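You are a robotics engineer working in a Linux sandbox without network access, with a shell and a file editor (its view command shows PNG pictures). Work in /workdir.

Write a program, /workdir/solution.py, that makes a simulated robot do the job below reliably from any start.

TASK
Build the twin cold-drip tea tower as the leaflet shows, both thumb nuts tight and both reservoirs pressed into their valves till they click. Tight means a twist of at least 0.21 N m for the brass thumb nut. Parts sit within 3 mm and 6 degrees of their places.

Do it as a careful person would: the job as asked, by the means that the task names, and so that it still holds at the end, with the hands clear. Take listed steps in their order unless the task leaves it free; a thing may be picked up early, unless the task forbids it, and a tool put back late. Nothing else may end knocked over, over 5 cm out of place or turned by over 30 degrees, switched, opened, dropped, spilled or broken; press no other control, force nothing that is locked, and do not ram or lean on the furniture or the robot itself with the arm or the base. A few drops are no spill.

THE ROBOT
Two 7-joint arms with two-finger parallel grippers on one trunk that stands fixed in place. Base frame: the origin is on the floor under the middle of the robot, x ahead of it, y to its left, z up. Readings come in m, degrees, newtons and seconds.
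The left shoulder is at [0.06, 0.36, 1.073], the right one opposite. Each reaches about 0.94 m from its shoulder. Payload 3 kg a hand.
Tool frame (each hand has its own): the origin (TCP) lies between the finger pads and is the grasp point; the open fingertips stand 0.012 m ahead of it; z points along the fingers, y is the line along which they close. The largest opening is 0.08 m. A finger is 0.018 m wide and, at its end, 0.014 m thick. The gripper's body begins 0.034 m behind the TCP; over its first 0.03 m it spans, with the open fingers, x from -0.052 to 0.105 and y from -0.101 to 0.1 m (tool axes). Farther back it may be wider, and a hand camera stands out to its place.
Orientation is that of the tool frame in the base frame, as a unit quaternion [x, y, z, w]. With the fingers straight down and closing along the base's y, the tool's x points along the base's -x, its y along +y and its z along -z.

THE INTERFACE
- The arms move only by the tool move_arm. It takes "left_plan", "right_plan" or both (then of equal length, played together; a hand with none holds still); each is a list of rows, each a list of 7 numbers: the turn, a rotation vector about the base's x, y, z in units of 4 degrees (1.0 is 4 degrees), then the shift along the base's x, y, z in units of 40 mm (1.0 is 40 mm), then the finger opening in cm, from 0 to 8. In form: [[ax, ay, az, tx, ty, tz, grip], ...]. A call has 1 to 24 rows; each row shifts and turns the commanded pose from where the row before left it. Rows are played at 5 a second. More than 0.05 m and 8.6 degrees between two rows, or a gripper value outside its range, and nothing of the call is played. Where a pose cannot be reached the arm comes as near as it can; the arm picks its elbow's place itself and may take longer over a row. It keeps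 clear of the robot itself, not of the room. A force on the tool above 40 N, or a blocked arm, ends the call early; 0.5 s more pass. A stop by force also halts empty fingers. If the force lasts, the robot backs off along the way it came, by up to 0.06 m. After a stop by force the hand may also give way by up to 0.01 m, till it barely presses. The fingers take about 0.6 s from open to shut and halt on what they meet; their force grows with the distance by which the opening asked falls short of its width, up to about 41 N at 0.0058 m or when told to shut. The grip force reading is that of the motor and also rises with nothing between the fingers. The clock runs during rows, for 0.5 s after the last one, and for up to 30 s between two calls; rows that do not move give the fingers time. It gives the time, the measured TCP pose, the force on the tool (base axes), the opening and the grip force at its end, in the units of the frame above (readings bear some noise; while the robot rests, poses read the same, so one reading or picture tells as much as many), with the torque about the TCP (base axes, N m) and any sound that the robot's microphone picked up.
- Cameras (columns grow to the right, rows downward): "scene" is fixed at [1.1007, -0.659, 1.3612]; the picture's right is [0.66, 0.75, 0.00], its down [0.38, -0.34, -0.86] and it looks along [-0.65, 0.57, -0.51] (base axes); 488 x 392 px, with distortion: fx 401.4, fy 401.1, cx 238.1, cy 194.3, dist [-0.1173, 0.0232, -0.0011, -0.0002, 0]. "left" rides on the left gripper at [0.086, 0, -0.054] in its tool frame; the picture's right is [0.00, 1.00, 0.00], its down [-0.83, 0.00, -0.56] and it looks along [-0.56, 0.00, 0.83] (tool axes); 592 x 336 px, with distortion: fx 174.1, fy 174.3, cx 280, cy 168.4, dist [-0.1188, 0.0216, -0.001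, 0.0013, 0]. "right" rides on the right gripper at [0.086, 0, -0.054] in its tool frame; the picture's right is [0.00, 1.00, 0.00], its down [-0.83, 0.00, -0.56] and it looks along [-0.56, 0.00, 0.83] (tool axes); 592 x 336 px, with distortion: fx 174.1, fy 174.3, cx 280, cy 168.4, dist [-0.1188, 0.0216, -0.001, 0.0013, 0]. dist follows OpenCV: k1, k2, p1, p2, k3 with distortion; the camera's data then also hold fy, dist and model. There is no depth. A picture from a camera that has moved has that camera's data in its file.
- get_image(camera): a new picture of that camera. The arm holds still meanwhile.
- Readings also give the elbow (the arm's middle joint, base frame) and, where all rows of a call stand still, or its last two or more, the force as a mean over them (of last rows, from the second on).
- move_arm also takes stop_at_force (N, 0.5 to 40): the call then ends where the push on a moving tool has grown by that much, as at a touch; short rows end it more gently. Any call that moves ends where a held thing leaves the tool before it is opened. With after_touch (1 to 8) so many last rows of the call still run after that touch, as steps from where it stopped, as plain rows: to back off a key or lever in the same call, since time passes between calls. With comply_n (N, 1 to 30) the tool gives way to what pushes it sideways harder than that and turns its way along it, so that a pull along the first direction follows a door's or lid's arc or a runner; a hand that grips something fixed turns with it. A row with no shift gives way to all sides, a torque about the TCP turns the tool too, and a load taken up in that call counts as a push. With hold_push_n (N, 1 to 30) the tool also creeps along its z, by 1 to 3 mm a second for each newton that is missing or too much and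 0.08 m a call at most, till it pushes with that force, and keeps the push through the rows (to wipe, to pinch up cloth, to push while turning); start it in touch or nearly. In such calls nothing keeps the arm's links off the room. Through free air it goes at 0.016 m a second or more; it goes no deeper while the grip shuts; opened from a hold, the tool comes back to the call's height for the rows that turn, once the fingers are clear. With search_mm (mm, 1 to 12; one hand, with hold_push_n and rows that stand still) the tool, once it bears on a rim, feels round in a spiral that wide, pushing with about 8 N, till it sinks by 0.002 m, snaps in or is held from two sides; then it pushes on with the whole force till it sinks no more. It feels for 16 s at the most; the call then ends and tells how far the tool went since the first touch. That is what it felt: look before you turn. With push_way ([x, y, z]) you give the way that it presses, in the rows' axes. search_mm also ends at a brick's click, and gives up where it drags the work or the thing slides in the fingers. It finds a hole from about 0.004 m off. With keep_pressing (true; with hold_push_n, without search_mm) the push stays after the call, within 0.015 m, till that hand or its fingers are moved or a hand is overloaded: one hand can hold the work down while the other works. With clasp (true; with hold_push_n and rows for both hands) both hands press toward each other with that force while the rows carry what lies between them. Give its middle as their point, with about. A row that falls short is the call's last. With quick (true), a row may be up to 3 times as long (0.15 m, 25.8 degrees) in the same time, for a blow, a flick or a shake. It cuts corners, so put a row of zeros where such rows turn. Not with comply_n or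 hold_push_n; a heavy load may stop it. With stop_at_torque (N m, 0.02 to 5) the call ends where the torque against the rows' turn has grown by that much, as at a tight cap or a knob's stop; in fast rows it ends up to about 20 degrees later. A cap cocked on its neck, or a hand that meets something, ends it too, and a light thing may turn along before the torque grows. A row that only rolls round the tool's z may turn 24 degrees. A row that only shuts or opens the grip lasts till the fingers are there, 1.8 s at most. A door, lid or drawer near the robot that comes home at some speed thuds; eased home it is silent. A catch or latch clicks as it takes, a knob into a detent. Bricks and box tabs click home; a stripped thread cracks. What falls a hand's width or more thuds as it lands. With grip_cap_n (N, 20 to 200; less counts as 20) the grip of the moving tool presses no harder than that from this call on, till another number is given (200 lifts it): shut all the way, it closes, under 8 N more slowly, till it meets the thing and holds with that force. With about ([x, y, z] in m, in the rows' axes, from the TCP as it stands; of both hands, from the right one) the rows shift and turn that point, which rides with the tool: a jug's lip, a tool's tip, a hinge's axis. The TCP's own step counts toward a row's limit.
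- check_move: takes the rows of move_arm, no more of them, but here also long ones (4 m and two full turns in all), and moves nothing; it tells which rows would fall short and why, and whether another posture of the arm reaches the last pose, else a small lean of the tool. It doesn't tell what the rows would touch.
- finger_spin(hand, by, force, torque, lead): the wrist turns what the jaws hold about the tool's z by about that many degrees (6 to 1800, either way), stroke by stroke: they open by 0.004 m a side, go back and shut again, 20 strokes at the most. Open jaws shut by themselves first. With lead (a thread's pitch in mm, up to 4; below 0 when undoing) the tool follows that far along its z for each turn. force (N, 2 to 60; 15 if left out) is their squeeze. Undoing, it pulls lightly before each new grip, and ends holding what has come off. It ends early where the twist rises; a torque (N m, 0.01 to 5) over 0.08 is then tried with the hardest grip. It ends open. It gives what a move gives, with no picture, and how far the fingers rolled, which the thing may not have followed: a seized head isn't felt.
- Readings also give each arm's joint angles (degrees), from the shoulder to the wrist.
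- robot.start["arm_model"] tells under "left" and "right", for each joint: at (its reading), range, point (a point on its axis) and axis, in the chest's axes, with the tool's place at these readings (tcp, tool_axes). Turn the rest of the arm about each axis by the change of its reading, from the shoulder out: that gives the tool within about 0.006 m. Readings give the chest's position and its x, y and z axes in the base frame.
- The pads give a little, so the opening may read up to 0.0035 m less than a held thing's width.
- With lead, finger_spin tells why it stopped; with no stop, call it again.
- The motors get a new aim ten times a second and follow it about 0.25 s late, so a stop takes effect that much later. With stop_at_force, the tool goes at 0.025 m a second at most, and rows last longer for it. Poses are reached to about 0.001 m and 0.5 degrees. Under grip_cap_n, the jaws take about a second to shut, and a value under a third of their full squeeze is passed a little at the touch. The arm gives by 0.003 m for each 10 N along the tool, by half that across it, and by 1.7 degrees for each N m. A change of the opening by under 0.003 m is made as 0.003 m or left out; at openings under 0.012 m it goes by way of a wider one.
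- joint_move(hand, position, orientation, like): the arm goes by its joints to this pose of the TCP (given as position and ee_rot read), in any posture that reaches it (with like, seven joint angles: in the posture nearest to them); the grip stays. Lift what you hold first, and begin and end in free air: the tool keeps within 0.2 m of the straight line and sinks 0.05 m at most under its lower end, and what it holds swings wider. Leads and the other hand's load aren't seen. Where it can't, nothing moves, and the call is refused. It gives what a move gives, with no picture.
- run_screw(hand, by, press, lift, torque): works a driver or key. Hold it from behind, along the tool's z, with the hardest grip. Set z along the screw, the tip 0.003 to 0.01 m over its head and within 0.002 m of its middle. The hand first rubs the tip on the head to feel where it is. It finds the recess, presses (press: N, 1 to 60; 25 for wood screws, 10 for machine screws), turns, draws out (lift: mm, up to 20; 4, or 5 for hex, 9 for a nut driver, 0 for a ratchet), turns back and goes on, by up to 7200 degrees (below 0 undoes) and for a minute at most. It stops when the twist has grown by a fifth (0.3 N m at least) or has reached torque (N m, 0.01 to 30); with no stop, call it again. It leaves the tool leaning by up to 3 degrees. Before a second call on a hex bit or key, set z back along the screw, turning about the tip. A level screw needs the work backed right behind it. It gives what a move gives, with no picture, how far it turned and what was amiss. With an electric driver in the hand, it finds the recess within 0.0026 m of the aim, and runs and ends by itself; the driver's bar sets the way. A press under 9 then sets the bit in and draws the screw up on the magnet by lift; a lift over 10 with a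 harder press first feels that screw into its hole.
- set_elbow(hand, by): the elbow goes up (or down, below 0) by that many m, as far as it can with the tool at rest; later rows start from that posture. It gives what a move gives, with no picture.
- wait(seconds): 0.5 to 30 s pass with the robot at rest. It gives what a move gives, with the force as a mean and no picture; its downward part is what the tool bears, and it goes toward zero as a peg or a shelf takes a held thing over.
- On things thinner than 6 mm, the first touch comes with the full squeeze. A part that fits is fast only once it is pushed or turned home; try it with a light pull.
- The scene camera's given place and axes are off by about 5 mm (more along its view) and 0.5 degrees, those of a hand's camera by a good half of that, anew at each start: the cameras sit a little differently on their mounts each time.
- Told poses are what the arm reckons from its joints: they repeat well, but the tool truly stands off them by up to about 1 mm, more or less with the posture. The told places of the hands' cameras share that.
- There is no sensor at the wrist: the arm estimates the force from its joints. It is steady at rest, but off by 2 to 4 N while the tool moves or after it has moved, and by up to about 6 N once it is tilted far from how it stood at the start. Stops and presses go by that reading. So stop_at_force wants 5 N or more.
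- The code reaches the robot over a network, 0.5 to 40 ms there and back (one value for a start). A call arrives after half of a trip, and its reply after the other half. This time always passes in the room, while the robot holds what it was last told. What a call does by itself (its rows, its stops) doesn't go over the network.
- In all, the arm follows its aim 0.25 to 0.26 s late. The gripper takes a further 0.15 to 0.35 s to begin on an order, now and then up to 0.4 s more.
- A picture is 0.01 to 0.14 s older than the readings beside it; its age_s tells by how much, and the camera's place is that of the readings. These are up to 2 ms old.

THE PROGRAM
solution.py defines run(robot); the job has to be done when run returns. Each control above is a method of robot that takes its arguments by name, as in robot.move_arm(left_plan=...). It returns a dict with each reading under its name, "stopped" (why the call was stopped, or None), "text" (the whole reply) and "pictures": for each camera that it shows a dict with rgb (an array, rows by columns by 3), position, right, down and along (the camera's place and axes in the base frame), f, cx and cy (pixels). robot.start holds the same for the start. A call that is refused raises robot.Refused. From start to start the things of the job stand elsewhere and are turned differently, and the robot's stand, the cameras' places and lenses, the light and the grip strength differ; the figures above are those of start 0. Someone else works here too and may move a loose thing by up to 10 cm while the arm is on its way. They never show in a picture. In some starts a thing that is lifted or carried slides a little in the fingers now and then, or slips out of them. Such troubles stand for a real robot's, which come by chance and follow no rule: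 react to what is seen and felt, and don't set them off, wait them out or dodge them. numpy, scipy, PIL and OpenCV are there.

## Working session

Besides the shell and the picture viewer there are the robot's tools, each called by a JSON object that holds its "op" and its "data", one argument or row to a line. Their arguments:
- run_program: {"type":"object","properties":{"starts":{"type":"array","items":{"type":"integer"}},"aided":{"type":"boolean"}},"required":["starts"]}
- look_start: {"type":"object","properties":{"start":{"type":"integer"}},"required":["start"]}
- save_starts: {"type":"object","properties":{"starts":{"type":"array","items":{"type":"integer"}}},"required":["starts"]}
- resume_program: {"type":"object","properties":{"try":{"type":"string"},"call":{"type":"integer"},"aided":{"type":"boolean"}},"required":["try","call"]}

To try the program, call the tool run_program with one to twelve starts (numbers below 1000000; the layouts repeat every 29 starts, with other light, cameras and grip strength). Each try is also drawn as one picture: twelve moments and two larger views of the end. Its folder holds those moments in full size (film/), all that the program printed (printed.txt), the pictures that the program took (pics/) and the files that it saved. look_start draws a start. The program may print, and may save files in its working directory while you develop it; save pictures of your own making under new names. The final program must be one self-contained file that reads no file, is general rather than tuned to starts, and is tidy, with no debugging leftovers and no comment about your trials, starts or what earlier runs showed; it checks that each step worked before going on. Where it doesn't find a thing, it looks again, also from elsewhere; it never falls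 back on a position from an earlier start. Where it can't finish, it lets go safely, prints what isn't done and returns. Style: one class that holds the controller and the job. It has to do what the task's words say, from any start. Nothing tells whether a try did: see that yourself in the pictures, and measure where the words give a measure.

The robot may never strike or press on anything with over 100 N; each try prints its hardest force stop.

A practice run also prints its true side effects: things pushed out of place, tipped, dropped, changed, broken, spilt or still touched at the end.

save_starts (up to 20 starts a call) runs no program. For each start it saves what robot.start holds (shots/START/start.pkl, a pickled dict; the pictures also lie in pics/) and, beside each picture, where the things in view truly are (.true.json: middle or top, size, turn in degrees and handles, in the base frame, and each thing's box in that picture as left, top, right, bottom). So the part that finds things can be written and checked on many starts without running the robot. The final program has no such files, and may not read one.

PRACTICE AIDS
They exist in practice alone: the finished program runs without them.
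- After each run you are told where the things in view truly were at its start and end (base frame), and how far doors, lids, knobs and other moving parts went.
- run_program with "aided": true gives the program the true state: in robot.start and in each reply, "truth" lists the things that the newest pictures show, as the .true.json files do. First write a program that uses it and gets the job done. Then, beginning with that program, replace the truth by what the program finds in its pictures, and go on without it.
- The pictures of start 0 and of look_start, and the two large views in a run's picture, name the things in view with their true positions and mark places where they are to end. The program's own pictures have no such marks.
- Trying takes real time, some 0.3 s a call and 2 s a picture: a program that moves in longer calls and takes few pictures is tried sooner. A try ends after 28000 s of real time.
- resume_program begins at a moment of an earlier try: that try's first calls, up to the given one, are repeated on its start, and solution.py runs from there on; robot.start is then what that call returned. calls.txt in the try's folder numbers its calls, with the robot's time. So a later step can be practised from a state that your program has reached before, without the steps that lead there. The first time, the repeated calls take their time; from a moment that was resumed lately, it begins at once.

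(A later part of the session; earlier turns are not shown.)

```bash
cd /workdir; cat src/c_see.py
```

```text
    # ------------------------------------------------------------------ pictures

    def make_view(self, hand, picture, gap):
        """A picture with the pose that the tool had, which the camera's data give without noise."""
        u, _, vt = np.linalg.svd(np.c_[picture["right"], picture["down"], picture["along"]])
        axes = u @ vt @ CAMERA_AXES.T
        view = Record(hand=hand, R=axes, p=np.array(picture["position"]) - axes @ CAMERA_PLACE,
                      image=np.asarray(picture["rgb"], np.float32), shares=None, load=[], dist=picture["dist"],
                      lens=(picture["f"], picture.get("fy", picture["f"]), picture["cx"], picture["cy"]))
        view.free = np.zeros(view.image.shape[:2], np.uint8)
        view.free[3:-3, 3:-3] = 1
        mount = self.arms[hand].mount
        boxes = [((-0.034, 0.034), (y, y + 0.052), (-0.05, -0.033)) for y in (-0.104, -0.052, 0, 0.052)]
        for side in (-1, 1):
            boxes.append(((-0.01, 0.01), side * (gap / 2 + np.array([0, 0.016])), (-0.008, 0.0135)))
            boxes.append(((-0.012, 0.012), side * (gap / 2 + np.array([0.004, 0.029])), (-0.036, -0.006)))
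        for box in boxes:
            corners = np.array(np.meshgrid(*box)).reshape(3, -1).T
            pixels = self.pixels(view, (corners - mount.p) @ mount.R)
            hull = cv2.convexHull(np.round(pixels).astype(np.int32))
            cv2.fillConvexPoly(view.free, hull, 0)
        view.free = cv2.erode(view.free, np.ones((3, 3), np.uint8))
        return view

    def camera(self, view):
        mount = self.arms[view.hand].mount
        return Record(p=view.p + view.R @ mount.p, R=view.R @ mount.R)

    @staticmethod
    def pixels(view, rays):
        """Where points given in the camera's axes lie in the picture."""
        depth = np.maximum(rays[..., 2], np.hypot(rays[..., 0], rays[..., 1]) / 3 + 1e-6)
        x, y = rays[..., 0] / depth, rays[..., 1] / depth
        k1, k2, p1, p2, k3 = view.dist
        r2 = x * x + y * y
        k = 1 + r2 * (k1 + r2 * (k2 + r2 * k3))
        return np.stack([view.lens[0] * (x * k + 2 * p1 * x * y + p2 * (r2 + 2 * x * x)) + view.lens[2],
                         view.lens[1] * (y * k + p1 * (r2 + 2 * y * y) + 2 * p2 * x * y) + view.lens[3]], -1)

    def project(self, view, points):
        camera = self.camera(view)
        return self.pixels(view, (points - camera.p) @ camera.R)

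    @staticmethod
    def sample(image, pixels, how=cv2.INTER_LINEAR):
        return cv2.remap(image, np.atleast_3d(pixels).reshape(len(pixels), -1, 2).astype(np.float32), None, how)

    def colour_shares(self, view):
        """For each named colour, how likely each pixel is to have it."""
        if view.shares is None:
            logs = np.log(cv2.GaussianBlur(view.image, (0, 0), 0.6) + 8)
            features = np.dstack([logs[..., 1], logs[..., 0] - logs[..., 1], logs[..., 2] - logs[..., 1]])
            on_table = self.project(view, np.mgrid[0.27:0.95:0.01, -0.26:0.3:0.01, TABLE:TABLE + 1].T.reshape(-1, 3))
            seen = self.sample(features, on_table)[self.sample(view.free, on_table, cv2.INTER_NEAREST) > 0]
            table = np.median(seen, 0)
            for _ in range(3):
                table = np.median(seen[np.argsort((np.abs(seen - table) / [5, 1, 1.5]).max(1))[:len(seen) // 2]], 0)
            likely = {name: np.exp(-0.5 * (((features - table - np.float32(mean)) / np.float32(spread)) ** 2).sum(2))
                      for name, (mean, spread) in COLOURS.items()}
            total = sum(likely.values()) + 0.02
            view.shares = {name: (value / total).astype(np.float16) for name, value in likely.items()}
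        return view.shares

    # ------------------------------------------------------------------ finding parts

    def candidates(self, kind, views, count, solids=(), known=()):
        """The known poses and the places on the table whose colours fit this kind best, as (score, pose)."""
        model, step = KINDS[kind], 0.002
        grid = np.moveaxis(np.mgrid[0.16:1.02:step, -0.34:0.48:step].astype(np.float32), 0, -1)
        layers = {}
        for probe in model.probes:
            if (probe.colours, probe.z) in layers:
                continue
            points = np.dstack([grid, np.full(grid.shape[:2], model.top + probe.z, np.float32)])
            total, weights = 0.0, 1e-3
            for view in views:
                pixels, eye = self.project(view, points), self.camera(view).p
                share = sum(self.colour_shares(view)[name].astype(np.float32) for name in probe.colours.split())
                steep = (eye[2] - points[..., 2]) / np.linalg.norm(points - eye, axis=2)
                weight = self.sample(view.free, pixels, cv2.INTER_NEAREST) * steep ** 3
                total, weights = total + weight * self.sample(share, pixels), weights + weight
            layers[probe.colours, probe.z] = (total / weights).astype(np.float32)
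        best, best_yaw = np.zeros(grid.shape[:2]), np.zeros(grid.shape[:2])
        for yaw in getattr(model, "yaws", [0]):
            score = 1.0
            for probe in model.probes:
                cells = np.round(probe.points @ placed(UP, yaw).R[:2, :2].T / step).astype(int)
                size = np.abs(cells).max(0)
                kernel = np.zeros(2 * size + 1, np.float32)
                np.add.at(kernel, tuple((cells + size).T), 1 / len(cells))
                share = cv2.filter2D(layers[probe.colours, probe.z], -1, kernel, borderType=cv2.BORDER_CONSTANT)
                score = score * np.clip(share if probe.wanted else 1 - share, 0.02, 1)
            best_yaw[score > best] = yaw
            best = np.maximum(best, score)
        if solids:
            best[distances(np.dstack([grid, np.zeros(best.shape)]), solids).min(2) < 0.004] = 0
        found = [(1.5 * best[np.linalg.norm(grid - pose.p[:2], axis=2) < 0.006].max(initial=0), pose) for pose in known]
        for _ in range(count):
            cell = np.unravel_index(best.argmax(), best.shape)
            pose = placed([*grid[cell], model.top], best_yaw[cell])
            found.append((best[cell], pose))
            along = np.abs((grid - grid[cell]) @ pose.R[:2, :2]) - (0.1 if kind == "shelf" else 0, 0)
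            best[np.hypot(np.maximum(along[..., 0], 0), along[..., 1]) < (0.018 if kind == "spacer" else 0.03)] = 0
        return found

    # ------------------------------------------------------------------ fitting outlines

    @staticmethod
    def outline_points(outline, eye):
        """Points on an outline as seen from eye, with their tangents, outward normals and element numbers."""
        rows = []
        for number, element in enumerate(outline):
            sight = eye - element.at
            if element.form == "dots":
                points, along, outward = element.points, element.along, element.outward
            elif element.form == "line":
                span = element.b - element.a
                count = int(np.clip(80 * np.linalg.norm(span) / np.linalg.norm(sight - element.a - span / 2), 4, 70))
                points = element.a + np.outer((np.arange(count) + 0.5) / count, span)
                along, outward = np.tile(span, (count, 1)), np.tile(element.a + element.b, (count, 1))
            elif element.form == "ring":
                count = int(np.clip(550 * element.r / np.linalg.norm(sight), 10, 120))
                angles = np.arange(count) * 2 * np.pi / count
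                outward = np.c_[np.cos(angles), np.sin(angles), 0 * angles]
                near = outward @ sight > element.r
                outward = outward[{"all": near | True, "near": near, "far": ~near,
                                   "top": near | (sight[2] > 0), "bottom": near | (sight[2] < 0)}[element.half]]
                points, along = element.r * outward, np.cross(UP, outward)
            else:
                away = np.hypot(*sight[:2])
                if away < 1.5 * element.r:
                    continue
                count = int(np.clip(87 * (np.arctan2(away, sight[2] - element.height) - np.arctan2(away, sight[2])), 1, 50))
                angles = np.arctan2(sight[1], sight[0]) + np.repeat([-1, 1], count) * np.arccos(element.r / away)
                outward = np.c_[np.cos(angles), np.sin(angles), 0 * angles]
                heights = (np.arange(count) + 0.5) / count * element.height
                points, along = element.r * outward + np.outer(np.tile(heights, 2), UP), np.tile(UP, (2 * count, 1))
            rows.append(np.c_[points + element.at, along, outward, np.full(len(points), number)])
        rows = np.vstack(rows)
        return rows[:, :3], rows[:, 3:6], rows[:, 6:9], rows[:, 9].astype(int)

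    def visible_outline(self, view, outline, pose, solids):
        """The outline's points in the part's frame that this view shows, with their normals in the picture."""
        eye = self.camera(view).p
        local, along, outward, number = self.outline_points(outline, (eye - pose.p) @ pose.R)
        points = local @ pose.R.T + pose.p
        pixels = self.project(view, points)
        normal = (self.project(view, points + 1e-4 * along @ pose.R.T) - pixels)[:, ::-1] * (1, -1)
        normal /= np.linalg.norm(normal, axis=1)[:, None] + 1e-12
        normal *= np.sign(((self.project(view, points + 1e-4 * outward @ pose.R.T) - pixels) * normal).sum(1))[:, None]
        seen = self.sample(view.free, pixels, cv2.INTER_NEAREST)[:, 0] > 0
        rays = points[:, None] + (eye - points)[:, None] * np.linspace(0.03, 0.9, 60)[:, None]
        for columns, margin in ((solids, -0.0015), (view.load, 0.0015)):
            if columns and seen.any():
                seen[seen] = distances(rays[seen], columns, True).min((1, 2)) > margin
        shade = np.array([element.shade for element in outline])[number]
        return Record(view=view, local=local[seen], normal=normal[seen], number=number[seen], shade=shade[seen])

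    def contrast(self, track, pixels, offsets):
        """The colour step across each outline point, moved along its normal by each of the offsets."""
        along = track.normal[:, None, ::-1] * (0.8, -0.8)
        spots = pixels[:, None] + offsets[:, None] * track.normal[:, None]
        step = sum(sign * self.sample(track.view.image, spots - sign * 0.5 * track.normal[:, None] + k * along,
                                      cv2.INTER_CUBIC) for sign in (1, -1) for k in (-1, 0, 1)) / 3
        return np.linalg.norm(step, axis=2) * (track.shade[:, None] * step.sum(2) >= 0)

    def nearest_edges(self, track, pixels, reach):
        """How far along its normal each point's edge lies, in pixels, and how strong that edge is."""
        offsets = np.arange(-reach - 0.5, reach + 0.51, 0.25)
        step = self.contrast(track, pixels, offsets)
        peaks = (step[:, 1:-1] >= step[:, :-2]) & (step[:, 1:-1] > step[:, 2:])
        worth = peaks * np.sqrt(step[:, 1:-1]) * np.exp(-0.5 * (offsets[1:-1] / reach) ** 2)
        best, rows = worth.argmax(1) + 1, np.arange(len(step))
        a, b, c = (step[rows, best + k] for k in (-1, 0, 1))
        return offsets[best] + np.clip(0.125 * (a - c) / np.minimum(a - 2 * b + c, -1e-6), -0.125, 0.125), b * peaks.any(1)

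    def best_shift(self, tracks, pose, search):
        """Of these shifts of the part, the one that lays its outline on the strongest edges."""
        score, turns = np.zeros(len(search)), Rotation.from_rotvec(search[:, 3:]).as_matrix()
        for track in tracks:
            points = np.einsum("hij,pj->phi", turns, track.local @ pose.R.T, optimize=True) + search[:, :3] + pose.p
            pixels = self.project(track.view, points)
            across, down = (self.sample(cv2.Sobel(track.view.image, -1, *order, scale=0.125), pixels)
                            for order in ((1, 0), (0, 1)))
            step = across * np.float32(track.normal[:, :1, None]) + down * np.float32(track.normal[:, 1:, None])
            step = np.linalg.norm(step, axis=2) * (track.shade[:, None] * step.sum(2) <= 0)
            score += (step / (step + 9) * self.sample(track.view.free, pixels, cv2.INTER_NEAREST)).sum(0)
        return search[score.argmax()]

    def fit(self, outline, views, guess, spread, solids=(), search=None, calibrate=None):
        """Fits an outline to the views. spread is how far the pose may be off the guess (3 shifts, 3 turns).

        search holds shifts to try first. With calibrate (six such spreads) the camera mounts are fitted too.
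        The result's quality is the share of the visible outline that lies on an edge; support is its length.
        """
        pose = Record(p=guess.p.copy(), R=guess.R.copy(), quality=0.0, support=0, shown=0,
                      growth=np.zeros(len(outline)))
        hands = sorted({view.hand for view in views}) if calibrate else []
        spreads = np.r_[spread, np.tile(calibrate or [], len(hands))].reshape(-1, 6) * np.repeat([1, np.pi / 180], 3)
        spreads = np.r_[spreads.ravel(), [0.1 if element.form == "dots" else 0.4 for element in outline]]
        state = np.zeros(len(spreads))
        for stage, reach in enumerate((5, 4, 3, 2, 1.5, 1.5) if calibrate else (2.5, 2, 1.5, 1.25, 1.25)):
            if stage in (0, 2):
                tracks = [self.visible_outline(view, outline, pose, solids) for view in views]
                tracks = [track for track in tracks if len(track.local) > 3]
                if not tracks:
                    return pose
            if stage == 0 and search is not None:
                state[:6] = self.best_shift(tracks, pose, search)
                pose.p, pose.R = pose.p + state[:3], turn(state[3:6]) @ pose.R
            rows, errors, strengths, cells = [], [], [], []
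            for number, track in enumerate(tracks):
                view, points = track.view, track.local @ pose.R.T + pose.p
                pixels = self.project(view, points)
                growth = state[-len(outline):][track.number]
                error, strength = self.nearest_edges(track, pixels + growth[:, None] * track.normal, reach)
                slope = ((self.project(view, points[:, None] + 1e-5 * np.eye(3)) - pixels[:, None])
                         * track.normal[:, None]).sum(2) / 1e-5
                blocks = [slope, np.cross(points - pose.p, slope)]
                for hand in hands:
                    blocks += [-(hand == view.hand) * block @ view.R
                               for block in (slope, np.cross(points - self.camera(view).p, slope))]
                rows.append(np.hstack(blocks + [np.eye(len(outline))[track.number]]))
                errors.append(error)
                strengths.append(strength)
                cells.append(pixels // 2 @ (1, 1000) + 1e6 * number)
            rows, errors, strengths = np.vstack(rows), np.concatenate(errors), np.concatenate(strengths)
            change = np.zeros(len(state))
            for _ in range(4):
                left = errors - rows @ change
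                weights = strengths ** 2 / (strengths ** 2 + 80) / (1 + (left / (0.35 * reach)) ** 2) ** 2 / 0.7 ** 2
                information = rows.T @ (weights[:, None] * rows) + np.diag(spreads ** -2.0)
                change = np.linalg.solve(information, rows.T @ (weights * errors) - state / spreads ** 2)
            state += change
            pose.p, pose.R = pose.p + change[:3], turn(change[3:6]) @ pose.R
            for k, hand in enumerate(hands, 1):
                mount = self.arms[hand].mount
                mount.p, mount.R = mount.p + change[6 * k:6 * k + 3], turn(change[6 * k + 3:6 * k + 6]) @ mount.R
        on_edge = (np.abs(left) < 0.5) & (strengths > 5)
        pose.quality, pose.shown = on_edge.mean(), len(on_edge)
        pose.support = len(set(np.concatenate(cells)[on_edge]))
        pose.growth = state[-len(outline):]
        return pose

    def imprint(self, view, outline, pose):
        """The edges that the picture really shows of a part, as an outline by which to know it again."""
        track = self.visible_outline(view, outline, pose, ())
        points, growth = track.local @ pose.R.T + pose.p, pose.growth[track.number]
        pixels, axes = self.project(view, points), self.camera(view).R[:, :2]
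        error, strength = self.nearest_edges(track, pixels + growth[:, None] * track.normal, 1.25)
        outward, along = track.normal @ axes.T, track.normal[:, ::-1] * (1, -1) @ axes.T
        scale = ((self.project(view, points + 1e-5 * outward) - pixels) * track.normal).sum(1) / 1e-5
        points += outward * ((growth + error) / scale)[:, None] - pose.p
        points, along, outward = (rows[strength > 4] @ pose.R for rows in (points, along, outward))
        return [Record(form="dots", at=np.zeros(3), points=points, along=along, outward=outward, shade=0)]
```

```bash
cd /workdir; cat src/b_move.py
```

```text
class TeaTower:
    def __init__(self, robot):
        self.robot = robot
        self.reading = robot.start
        self.arms = {hand: self.make_arm(hand, side) for hand, side in zip(HANDS, (1, -1))}
        self.tower = None
        self.leaflet = None
        self.loose = []
        self.holders = []
        self.holes = []
        self.work_area = None
        self.misses = []
        self.bumps = []
        self.heard = []
        self.sweeps = 0
        self.seats = [Record(kind=kind, step=step, x=x, top=top, entry=entry, short=short, guide=guide,
                             filled=False, fast=not short, askew=None, doubted=False, tries=0)
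                      for step, (kind, places, top, entry, short, guide) in enumerate(STEPS) for x in places]

    def make_arm(self, hand, side):
        arm = Record(hand=hand, side=side, held=None, parked=False, offsets=[], level=0.0,
                     shoulder=self.reading["chest position"] + np.array(self.reading["arm_model"][hand]["point"][1]),
                     p=np.array(self.reading[hand + "_position"]), opening=0.08,
                     angles=angles_of(Rotation.from_quat(self.reading[hand + "_ee_rot"]).as_matrix(), 0),
                     mount=Record(p=CAMERA_PLACE.copy(), R=CAMERA_AXES.copy()))
        across, levels = np.linspace(-0.092, 0.092, 19), np.linspace(-0.1, -0.044, 6)
        shell = np.vstack([beads([-1, 1], across, levels, 0.01), beads([0], across, levels[-1:], 0.01),
                           beads([0], across[[0, -1]], levels[:-1], 0.01)])
        middle, back = 1 - np.abs(shell[:, 1]) / 0.092, np.minimum((-0.034 - shell[:, 2]) / 0.055, 1)
        shell[:, 0] *= 0.009 + 0.003 * middle + (0.005 + 0.006 * middle) * back
        around = np.arange(20) * np.pi / 10
        arm.body = np.vstack([
            shell,
            beads([-0.048, -0.04], np.linspace(-0.012, 0.012, 5), np.linspace(-0.076, -0.044, 5), 0.005),
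            [[0.092, 0, -0.064, 0.021]], np.linspace([0.03, 0, -0.1, 0.008], [0.08, 0, -0.07, 0.008], 6),
            [[0.035 * np.cos(a), 0.035 * np.sin(a), z, 0.011] for a in around for z in (-0.116, -0.135, -0.155)],
            *(np.linspace([0.032 * x, 0, z, 0.016], [0.017 * x, 0.085 * side, z, 0.016], 9)
              for x in (-1, 1) for z in (-0.119, -0.141)),
            beads([0], [0.085 * side], [-0.119, -0.141], 0.016),
            beads([-0.01, 0.01], np.linspace(-0.04, -0.09, 6) * side, [-0.11], 0.01)])
        return arm

    # ------------------------------------------------------------------ moving

    def rows(self, arm, position=None, angles=None, step=0.045):
        """The rows of a straight move from where the arm was last sent."""
        position = arm.p if position is None else np.array(position, float)
        angles = arm.angles if angles is None else np.array(angles, float)
        count = int(max(1, np.ceil(np.linalg.norm(position - arm.p) / step),
                        np.ceil(np.linalg.norm(angles - arm.angles) / 8)))
        axes = attitude(np.linspace(arm.angles, angles, count + 1))
        turns = Rotation.from_matrix(axes[1:] @ axes[:-1].transpose(0, 2, 1)).as_rotvec(degrees=True)
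        shift = (position - arm.p) / count
        arm.p, arm.angles = position, angles
        return [[*map(float, np.r_[vector / 4, shift / 0.04]), 100 * arm.opening] for vector in turns]

    def note(self, reply):
        self.reading = reply
        if reply.get("heard"):
            self.heard.append(str(reply["heard"]))

    def play(self, plans, rest=0, **options):
        """Plays each hand's rows, then rest rows that stand still. Returns why it was stopped, or None."""
        length = max(map(len, plans.values())) + rest
        for first in range(0, length, 24):
            chunk = {hand + "_plan": (rows + [[0.0] * 6 + [100 * self.arms[hand].opening]] * length)[
                first:min(first + 24, length)] for hand, rows in plans.items()}
            starts = {hand: self.told_position(self.arms[hand]) for hand in plans}
            self.note(self.robot.move_arm(**chunk, **options))
            stopped = self.reading["stopped"]
            if stopped:
                for hand in plans:
                    self.resync(self.arms[hand])
                    if "blocked" in stopped:
                        self.back_off(self.arms[hand], starts[hand])
                return stopped
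        return None

    def back_off(self, arm, start):
        way = start - arm.p
        rows = self.rows(arm, arm.p + way * min(1.0, 0.06 / (np.linalg.norm(way) + 1e-6)), step=0.015)
        self.note(self.robot.move_arm(**{arm.hand + "_plan": rows}))

    def told_position(self, arm):
        return np.array(self.reading[arm.hand + "_position"]) - (np.mean(arm.offsets, 0) if arm.offsets else 0)

    def resync(self, arm):
        """Takes over the measured pose where it differs from the expected one by more than its noise."""
        position = self.told_position(arm)
        angles = angles_of(Rotation.from_quat(self.reading[arm.hand + "_ee_rot"]).as_matrix(), arm.angles[0])
        arm.p = position if np.linalg.norm((position - arm.p)[:2]) > 0.003 else np.r_[arm.p[:2], position[2]]
        if np.abs(angles - arm.angles).max() > 2:
            arm.angles = angles

    def move(self, arm, rows, rest=0, **options):
        """Plays rows that should meet nothing."""
        self.check(arm, self.play({arm.hand: rows}, rest, **options))

    def check(self, arm, stopped):
        if stopped and arm.held and "left the tool" in stopped:
            self.lose(arm)
        if stopped:
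            self.bumps.append(Record(hand=arm.hand, p=arm.p, angles=arm.angles))
            raise Setback(f"the {arm.hand} arm's move ended early ({stopped})")

    def lose(self, arm):
        part, arm.held = arm.held.part, None
        self.loose.append(part)
        raise Setback(f"the {part.kind} slipped out of the fingers")

    def go(self, arm, position=None, angles=None, step=0.045, rest=0):
        """A straight move through free air."""
        self.move(arm, self.rows(arm, position, angles, step), rest)

    def set_fingers(self, arm, opening):
        arm.opening = float(np.clip(opening, 0, 0.08))
        self.play({arm.hand: []}, 3)
        return self.reading[arm.hand + "_grip_width"]

    def look(self, arm):
        """A picture from the resting arm; it also tells exactly where the tool stands."""
        picture = self.robot.get_image(camera=arm.hand)["pictures"][arm.hand]
        view = self.make_view(arm.hand, picture, self.reading[arm.hand + "_grip_width"])
        arm.offsets.append(self.reading[arm.hand + "_position"] - view.p)
        arm.p, arm.angles = view.p.copy(), angles_of(view.R, arm.angles[0])
        if arm.held:
            view.load = self.solids_of(arm.held.kind, carried(view, arm.held.grip))
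        return view

    def travel_height(self, arm, angles):
        """The height of the tool at which it and its load pass over everything."""
        tool = Record(p=np.zeros(3), R=attitude(angles))
        spheres = self.hand_spheres(arm, 0.08)
        hang = (spheres[:, 3] - spheres[:, :3] @ tool.R[2]).max()
        if arm.held:
            hang = max(hang, *(-solid[8] for solid in self.solids_of(arm.held.kind, carried(tool, arm.held.grip))))
        return max([ROD_TOP + 0.01] + [seat.top for seat in self.seats if seat.filled]) + 0.025 + hang

    def within_reach(self, arm, position, angles):
        """This position, drawn toward the shoulder as far as the arm needs, or ahead as far as the elbow does."""
        position, axes = np.array(position, float), attitude(angles)
        while self.wrist(arm, position, axes).elbow[1] > ELBOW_Y and position[0] < 0.55:
            position[0] += 0.005
        while self.wrist(arm, position, axes).stretch > 0.7145:
            position[:2] += 0.005 * (arm.shoulder - position)[:2]
        return position

    def bent_rows(self, arm, start, end, angles, step=0.04):
        """Rows along the line from start to end, bent where it leaves the arm's reach."""
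        count = int(max(np.linalg.norm(end - start) / step, np.linalg.norm(angles - arm.angles) / 7.8)) + 1
        stations = zip(np.linspace(start, end, count + 1)[1:], np.linspace(arm.angles, angles, count + 1)[1:])
        return [row for place, turned in stations for row in self.rows(arm, self.within_reach(arm, place, turned), turned)]

    def travel(self, arm, position, angles):
        """Goes to a pose from above, by way of a height that clears everything."""
        other = self.arms[HANDS[arm.hand == "left"]]
        if not other.parked:
            self.park(other)
        arm.parked = False
        height = max(self.travel_height(arm, arm.angles), self.travel_height(arm, angles))
        self.rise(arm, height)
        above = np.r_[position[:2], max(height, position[2])]
        descent = above[2] - position[2] > 0.001
        self.move(arm, self.bent_rows(arm, arm.p, above, angles), 0 if descent else 3)
        if descent:
            self.untwist(arm)
            self.descend(arm, position, angles)

    def descend(self, arm, position, angles):
        """Goes down to a pose: briskly while there is room all round, then under a force guard."""
        obstacles, roomy, axes = self.obstacles(), np.array(position, float), attitude(angles)
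        opening = max(arm.opening, self.reading[arm.hand + "_grip_width"])
        while roomy[2] < arm.p[2] - 0.01 and self.gaps(arm, roomy, axes, opening, obstacles, []).min() < 0.012:
            roomy[2] += 0.01
        tight = roomy[2] > position[2]
        self.move(arm, self.bent_rows(arm, arm.p, roomy, angles, 0.035), 0 if tight else 3)
        if tight:
            self.move(arm, self.bent_rows(arm, roomy, position, angles, 0.005), 2, stop_at_force=10)

    def rise(self, arm, height):
        if arm.p[2] < height - 0.003:
            self.move(arm, self.bent_rows(arm, arm.p, np.r_[arm.p[:2], height], arm.angles))

    def untwist(self, arm):
        """Undoes the twist that the upper arm gathers from move to move and that would swing the elbow out."""
        joints, axes = list(self.reading[arm.hand + "_joint angles"]), attitude(arm.angles)
        if abs(joints[2]) > 18:
            reach = self.wrist(arm, arm.p, axes).centre - arm.shoulder
            joints[0], joints[2] = float(-arm.side * np.degrees(np.arctan2(reach[1], reach[0]))), 0.0
            self.note(self.robot.joint_move(hand=arm.hand, position=arm.p.tolist(), like=joints,
                                            orientation=Rotation.from_matrix(axes).as_quat().tolist()))

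    def park(self, arm):
        self.rise(arm, self.travel_height(arm, arm.angles))
        self.move(arm, self.bent_rows(arm, arm.p, PARKED[arm.hand], np.zeros(3)))
        self.untwist(arm)
        arm.parked = True

    # ------------------------------------------------------------------ keeping clear

    @staticmethod
    def wrist(arm, position, axes):
        """Where the wrist and the elbow stand for a tool pose, with the elbow up."""
        down = axes[:, 2]
        forearm = outward = (position - 0.207 * down - arm.shoulder) * (1, 1, 0)
        for _ in range(3):
            out = forearm + 0.8 * outward / np.linalg.norm(outward)
            out = out - down * (out @ down)
            out /= np.linalg.norm(out)
            centre = position - 0.207 * down - 0.088 * out
            stretch = np.linalg.norm(centre - arm.shoulder)
            line = (centre - arm.shoulder) / stretch
            lift = (UP - line * line[2]) / np.hypot(*line[:2])
            bend = np.arccos(min(1.0, (stretch ** 2 + 0.3928 ** 2 - 0.3266 ** 2) / (2 * stretch * 0.3928)))
            forearm = line * np.cos(bend + 0.2116) - lift * np.sin(bend + 0.2116)
        return Record(centre=centre, out=out, left=np.cross(out, down), forearm=forearm, stretch=stretch,
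                      elbow=centre - 0.3928 * (line * np.cos(bend) - lift * np.sin(bend)))

    @staticmethod
    def hand_spheres(arm, opening):
        fingers = [beads([-0.005, 0.005], side * (opening / 2 + np.array(ys)), zs, 0.005) for side in (-1, 1)
                   for ys, zs in (((0.005, 0.011), (0.007, -0.002)), ((0.016,), (-0.011,)), ((0.022,), (-0.02, -0.03)))]
        return np.vstack([arm.body] + fingers)

    def solids_of(self, kind, pose):
        solids, yaw, axis = [], heading(pose), pose.R[:, 2]
        for radius, top, bottom in KINDS[kind].solids:
            if fallen(pose):
                middle, half = pose.p - axis * (top + bottom) / 2, (bottom - top) / 2
                long, high = np.array([[half, radius], [radius, half]]) @ (np.hypot(*axis[:2]), abs(axis[2]))
                solids.append(column(middle, middle[2] + high, 0, (long, radius), yaw, middle[2] - high))
            else:
                half = (0.13, 0.026) if kind == "shelf" else (0.0, 0.0)
                solids.append(column(pose.p, pose.p[2] - top, radius, half, yaw, pose.p[2] - bottom))
        return solids

    def seat_pose(self, seat):
        place = self.tower.p + self.tower.R[:, 0] * seat.x
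        return placed([*place[:2], seat.top], heading(self.tower))

    def tower_solids(self, without=()):
        """The tower as built so far, but for the parts in these seats."""
        solids = [column(self.tower.p, BASE_TOP - 0.001, 0, (0.135, 0.055), heading(self.tower))]
        for side in (-1, 1):
            rod = self.tower.p + self.tower.R[:, 0] * side * ROD_X
            solids += [column(rod, ROD_TOP, 0.004), column(rod, 0.851, 0.0086)]
        return solids + [solid for seat in self.seats if seat.filled and all(seat is not other for other in without)
                         for solid in self.solids_of(seat.kind, self.seat_pose(seat))]

    def loose_solids(self, *without):
        return [solid for part in self.loose if all(part is not other for other in without)
                for solid in self.solids_of(part.kind, part.pose)]

    def obstacles(self, *without):
        foot, behind, yaw = self.leaflet.p, self.leaflet.R[:, 1], heading(self.leaflet)
        sheet = column(foot, TABLE, 0, (0.22, SHEET[0]), yaw, slope=SHEET[1] / SHEET[0])
        wall = column(foot + behind * 0.72, 2.0, 0, (1.0, 0.5), yaw)
        return [sheet, wall] + self.tower_solids() + self.loose_solids(*without) + self.holders

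    def gaps(self, arm, position, axes, opening, obstacles, own):
        """The clearance of the hand and forearm from each obstacle; own is the part between the fingers."""
        wrist, hand, body = self.wrist(arm, position, axes), self.hand_spheres(arm, opening), len(arm.body)
        centres = np.vstack([hand[:, :3] @ axes.T + position,
                             wrist.centre + LINKS[:, :3] @ [wrist.out, -wrist.forearm, -arm.side * wrist.left]])
        radii = np.r_[hand[:, 3], LINKS[:, 3]][:, None]
        centres[body:len(hand), 2] += 0.002
        return np.r_[(distances(centres, obstacles) - radii).min(0),
                     (distances(centres[:body], own + [column(position, TABLE, 1.0)]) - radii[:body]).min(0)]

    def strain(self, arm, position, angles, opening, obstacles, own):
        """A cost for the tool standing here, and the least clearance."""
        axes = attitude(angles)
        wrist = self.wrist(arm, position, axes)
        bearing = np.degrees(np.arctan2(*(position - arm.shoulder)[1::-1]))
        spin = np.degrees(np.arctan2(axes[:, 1] @ wrist.out, axes[:, 1] @ wrist.left))
        spin = arm.side * (angles[0] - bearing + (bearing - spin - angles[0] + 180) % 360 - 180)
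        crossing = PARKED[HANDS[arm.hand == "left"]] - position
        skew = abs(wrist.forearm @ wrist.left)
        if (wrist.stretch > 0.714 or wrist.forearm @ wrist.out < -0.3 or skew > 0.35 or not -200 <= spin <= 110
                or np.hypot(*crossing[:2]) < 0.3 or -arm.side * crossing[1] < 0.16
                or np.hypot(*(wrist.centre - arm.shoulder)[:2]) < 0.225
                or arm.side > 0 and self.wrist(arm, np.r_[position[:2], 1.12], axes).elbow[1] > ELBOW_Y):
            return np.inf, -np.inf
        gaps = self.gaps(arm, position, axes, opening, obstacles, own)
        cost = (np.maximum(0.02 - gaps, 0) ** 2 / 0.02 + 8 * np.maximum(0.004 - gaps, 0)).sum()
        cost += 15 * max(0, wrist.stretch - 0.68) ** 2 + 0.02 * skew
        cost += 3e-5 * max(0, abs(spin + 46) - 100) + 1e-3 * max(0, abs(spin + 46) - 142)
        cost += 0.05 * sum(bump.hand == arm.hand and np.hypot(*(bump.p - position)[:2]) < 0.025
                           and np.abs(bump.angles - angles).max() < 20 for bump in self.bumps)
        return cost, gaps.min()

    @staticmethod
    def tool_pose(kind, pose, grasp, yaw, taking=False):
        """Where the tool stands to hold the part in this pose; only to take it, it may stand aside."""
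        lean = lean_toward(pose, yaw)
        angles = np.array([yaw, grasp.tilt + lean, grasp.roll])
        depth = grasp.depth - pad_reach(grasp.tilt) + pad_reach(0)
        pad = pose.p + placed(UP, yaw, lean).R @ [grasp.along, taking * grasp.aside, -depth]
        return pad - 0.003 * attitude(angles)[:, 2], angles

    def best_yaw(self, arm, kind, pose, grasp, obstacles, taking):
        """The least strained way to stand at a part with this grasp, as (cost, clearance, yaw)."""
        def attempt(yaw):
            cost, gap = self.strain(arm, *self.tool_pose(kind, pose, grasp, yaw, taking), opening, obstacles, own)
            return cost + 1e-5 * abs(yaw - bearing), gap, yaw

        opening, own = grasp.opening if taking else KINDS[kind].width + 0.01, self.solids_of(kind, pose)
        bearing = np.degrees(np.arctan2(*(pose.p - arm.shoulder)[1::-1]))
        is_round = kind != "shelf" and not fallen(pose)
        yaws = bearing + np.arange(-216, 217, 12) if is_round else heading(pose) + np.arange(-360, 361, 180)
        yaws = [yaw for yaw in yaws
                if abs(arm.side * (yaw - bearing) + 46) < 175 and abs(grasp.tilt + lean_toward(pose, yaw)) < 65]
        best = min(map(attempt, yaws), default=(np.inf, -np.inf, 0.0))
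        if is_round and best[0] < np.inf:
            best = min(best, *map(attempt, best[2] + np.array([-8, -4, 4, 8])))
        return best

    @staticmethod
    def grasps(part, fine):
        """The ways to hold a part, the plainest first; fine adds steps between them and shallower grips."""
        model, shelf = KINDS[part.kind], part.kind == "shelf"
        if fallen(part.pose):
            lean, found = lean_toward(part.pose, heading(part.pose)), []
            for tilt in (*range(28, 64, 5), *range(70, 150, 10)):
                for depth in (0.005, 0.011) if tilt < 65 else (0.008, model.solids[0][2] / 2):
                    lack = TABLE + 0.002 + pad_reach(lean - tilt) - part.pose.p[2] + depth * part.pose.R[2, 2]
                    found += [Record(tilt=side * tilt, along=side * max(lack, 0), aside=0.0, roll=0, depth=depth,
                                     opening=min(0.08, model.width + 0.02), cost=2e-4 * abs(tilt - lean) - depth / 2)
                              for side in (-1, 1)]
            return sorted(found, key=lambda grasp: grasp.cost)
        tilts = range(-20, 31, 5 if fine else 10) if shelf else range(-52, 53, 4) if fine else range(-40, 41, 8)
        alongs = np.arange(-0.045, 0.05, 0.01) if shelf else (-0.004, 0.0, 0.004) if fine else (0.0,)
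        depths = (model.depth, 0.003) if fine and model.depth > 0.005 else (model.depth,)
        dodges = [(0.0, 0)] + [(side * aside, -side * roll) for side in (-1, 1) if shelf
                               for aside, roll in ((0, 4), (0.005, 4), (0.005, 8), (0.011, 8), (0.011, 12))]
        found = [Record(tilt=tilt, along=along, aside=aside, roll=roll, depth=depth,
                        opening=min(0.08, model.width + (0.012 + 2 * abs(aside) if shelf else 0.02)),
                        cost=5e-4 * abs(tilt) + 0.15 * abs(along) + 0.5 * abs(aside) + 1.5e-3 * abs(roll) - depth)
                 for tilt in tilts for along in alongs for depth in depths for aside, roll in dodges]
        return sorted(found, key=lambda grasp: grasp.cost)

    def plan(self, parts, goals, fine=False, grasps=None):
        """Chooses which of the parts goes to which goal pose, with which arm and grasp; gap is the least clearance."""
        kind, best = parts[0].kind, Record(cost=np.inf, gap=-np.inf)
        for part in parts:
            obstacles, puts = np.float32(self.obstacles(part)), {}
            for grasp in grasps or self.grasps(part, fine):
                for arm in self.arms.values():
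                    cost = grasp.cost + 0.002 * arm.parked
                    if cost >= best.cost:
                        continue
                    take = self.best_yaw(arm, kind, part.pose, grasp, obstacles, True)
                    if cost + take[0] >= best.cost:
                        continue
                    key = (arm.hand, grasp.tilt, grasp.along, grasp.roll, grasp.depth)
                    if key not in puts:
                        puts[key] = min(self.best_yaw(arm, kind, goal, grasp, obstacles, False) + (number,)
                                        for number, goal in enumerate(goals))
                    put = puts[key]
                    if cost + take[0] + put[0] < best.cost:
                        best = Record(cost=cost + take[0] + put[0], gap=min(take[1], put[1]), part=part, arm=arm,
                                      grasp=grasp, take_yaw=take[2], put_yaw=put[2], goal=put[3], spot=None)
        if best.gap < TIGHT_GAP and not (fine or grasps or fallen(parts[0].pose)):
            return self.plan(parts, goals, True)
        return best

    def polish(self, plan, goals):
        """Varies the grasp of a tight plan a little, for more clearance."""
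        if not -0.01 < plan.gap < SAFE_GAP or fallen(plan.part.pose):
            return plan
        grasp, rolls = plan.grasp, (0, -2, 2) if plan.part.kind == "shelf" else (0,)
        return self.plan([plan.part], goals, grasps=[
            Record(**{**vars(grasp), "tilt": grasp.tilt + tilt, "roll": grasp.roll + roll,
                      "depth": max(0.0, grasp.depth - lift), "cost": lift})
            for lift in (0.0, 0.003) for tilt in (0, -2, 2, -4, 4) for roll in rolls])

    def outlook(self, part):
        """The clearance with which the part can be fitted when its turn comes."""
        loose, seats = self.loose, self.seats
        step = min(seat.step for seat in seats if seat.kind == part.kind and not seat.filled)
        later = {seat.kind for seat in seats if seat.step > step}
        self.loose = [other for other in loose if other.kind in later]
        self.seats = [Record(**{**vars(seat), "filled": seat.filled or seat.step < step}) for seat in seats]
        plan = self.plan([part], [self.seat_pose(seat) for seat in seats if seat.step == step])
        self.loose, self.seats = loose, seats
        return plan.gap

    def room_to_take(self, part, without=None):
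        """The best clearance with which the part can be taken now, if the part without were gone."""
        obstacles = np.float32(self.obstacles(part, without))
        return max(self.best_yaw(arm, part.kind, part.pose, grasp, obstacles, True)[1]
                   for grasp in self.grasps(part, True) for arm in self.arms.values())

    def clearings(self, part):
        """Roomy places on the table, the roomiest first."""
        grid = np.mgrid[0.3:0.86:0.02, -0.24:0.3:0.02, TABLE:TABLE + 1].T.reshape(-1, 3)
        inside = [cv2.pointPolygonTest(self.work_area, (x, y), True) >= -0.01 for x, y, _ in grid]
        ends = np.linspace(-0.11, 0.11, 5) if part.kind == "shelf" else [0.0]
        room = np.min([distances(grid + [x, 0, 0.001], self.obstacles(part)).min(1) for x in ends], 0)
        places = []
        for cell in np.argsort(-room):
            if inside[cell] and room[cell] > 0.045 and all(np.linalg.norm(grid[cell] - p) > 0.06 for p in places):
                places.append(grid[cell])
        return places[:10]

    def free_spots(self, part):
        """Where the part can be stood: a roomy place on the table, or an empty holder that takes its neck."""
        solids = KINDS[part.kind].solids
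        if part.kind not in IN_HOLDERS:
            return [placed(place + solids[-1][2] * UP) for place in self.clearings(part)[:6]]
        return [placed(hole.p + solids[0][2] * UP) for hole in self.holes if hole.radius >= solids[1][0]
                and all(np.hypot(*(other.pose.p - hole.p)[:2]) > 0.05 for other in self.loose)]

    def neighbours(self, part, reach):
        return [other for other in self.loose if np.hypot(*(other.pose.p - part.pose.p)[:2]) < reach]

    def plan_detour(self, part, sake):
        """A plan that moves the part to a spot where it is easy to take and in nobody's way, or None.

        The part sake is the one that needs the room.
        """
        home = part.pose
        for spot in self.free_spots(part) if part.detours < 2 else []:
            plan = self.plan([part], [spot])
            part.pose = plan.spot = spot
            good = (plan.gap > TIGHT_GAP and (sake is part or self.room_to_take(sake) > TIGHT_GAP)
                    and all(self.outlook(other) > TIGHT_GAP for other in self.neighbours(part, 0.13)))
            part.pose = home
            if good:
                return plan
        return None

    def plan_righting(self, part):
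        """A plan that stands a fallen part up, or that first lays it where there is room to do so, or None."""
        spots = self.free_spots(part)
        plan = self.plan([part], spots) if spots else None
        if plan and plan.gap > TIGHT_GAP:
            plan.spot = spots[plan.goal]
            return plan
        (lean, height), length = FALLEN[part.kind], KINDS[part.kind].solids[-1][2]
        beds = [placed(place + placed(UP, yaw).R @ (length / 2, 0, height), yaw, lean)
                for place in self.clearings(part) for yaw in range(0, 360, 20)]
        moves = [self.plan([part], [bed]) for bed in beds]
        beds, moves = ([item for item, move in zip(items, moves) if move.gap > TIGHT_GAP] for items in (beds, moves))
        if not beds:
            return None
        spots += [self.seat_pose(seat) for seat in self.open_seats() if seat.kind == part.kind]
        loose, self.loose = self.loose, [other for other in self.loose if other is not part]
        backward = self.plan([Record(kind=part.kind, pose=spot) for spot in spots], beds,
                             grasps=self.grasps(Record(kind=part.kind, pose=beds[0]), True))
        self.loose = loose
        if backward.gap < SAFE_GAP:
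            return None
        moves[backward.goal].spot = beds[backward.goal]
        return moves[backward.goal]

    def plan_relief(self, part):
        """A plan that brings the part out of its tight place or moves a neighbour out of the way, or None."""
        if fallen(part.pose):
            plan = self.plan_righting(part) if part.detours < 4 else None
            if plan:
                return plan
        if self.room_to_take(part) > TIGHT_GAP:
            return None if part.kind in IN_HOLDERS or fallen(part.pose) else self.plan_detour(part, part)
        for other in self.neighbours(part, 0.16):
            if other is not part and self.room_to_take(part, other) > SAFE_GAP:
                detour = self.plan_detour(other, part)
                if detour:
                    return detour
        return None

    def open_seats(self):
        """The empty seats of the first step that is not complete."""
        step = min((seat.step for seat in self.seats if not seat.filled), default=None)
        return [seat for seat in self.seats if seat.step == step and not seat.filled]

    def next_plan(self, seats):
        """What to take next: a part for one of these seats, or first one that must come out of a tight place."""
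        parts = [part for part in self.loose if part.kind == seats[0].kind]
        if not parts:
            raise Setback(f"no {seats[0].kind} was found")
        goals = [self.seat_pose(seat) for seat in seats]
        plan = self.polish(self.plan(parts, goals), goals)
        awkward = parts if plan.gap < TIGHT_GAP else []
        for part in self.loose:
            if part.kind not in IN_HOLDERS + ("shelf", seats[0].kind) and part.weighed < seats[0].step:
                awkward = awkward + [part] * int(self.outlook(part) < TIGHT_GAP)
                part.weighed = seats[0].step if awkward and awkward[-1] is part else len(STEPS)
        for part in awkward:
            relief = self.plan_relief(part)
            if relief:
                for other in awkward:
                    other.weighed = -1
                return relief
        if plan.gap < -0.002:
            raise Setback(f"no {seats[0].kind} can be reached")
        return plan
```

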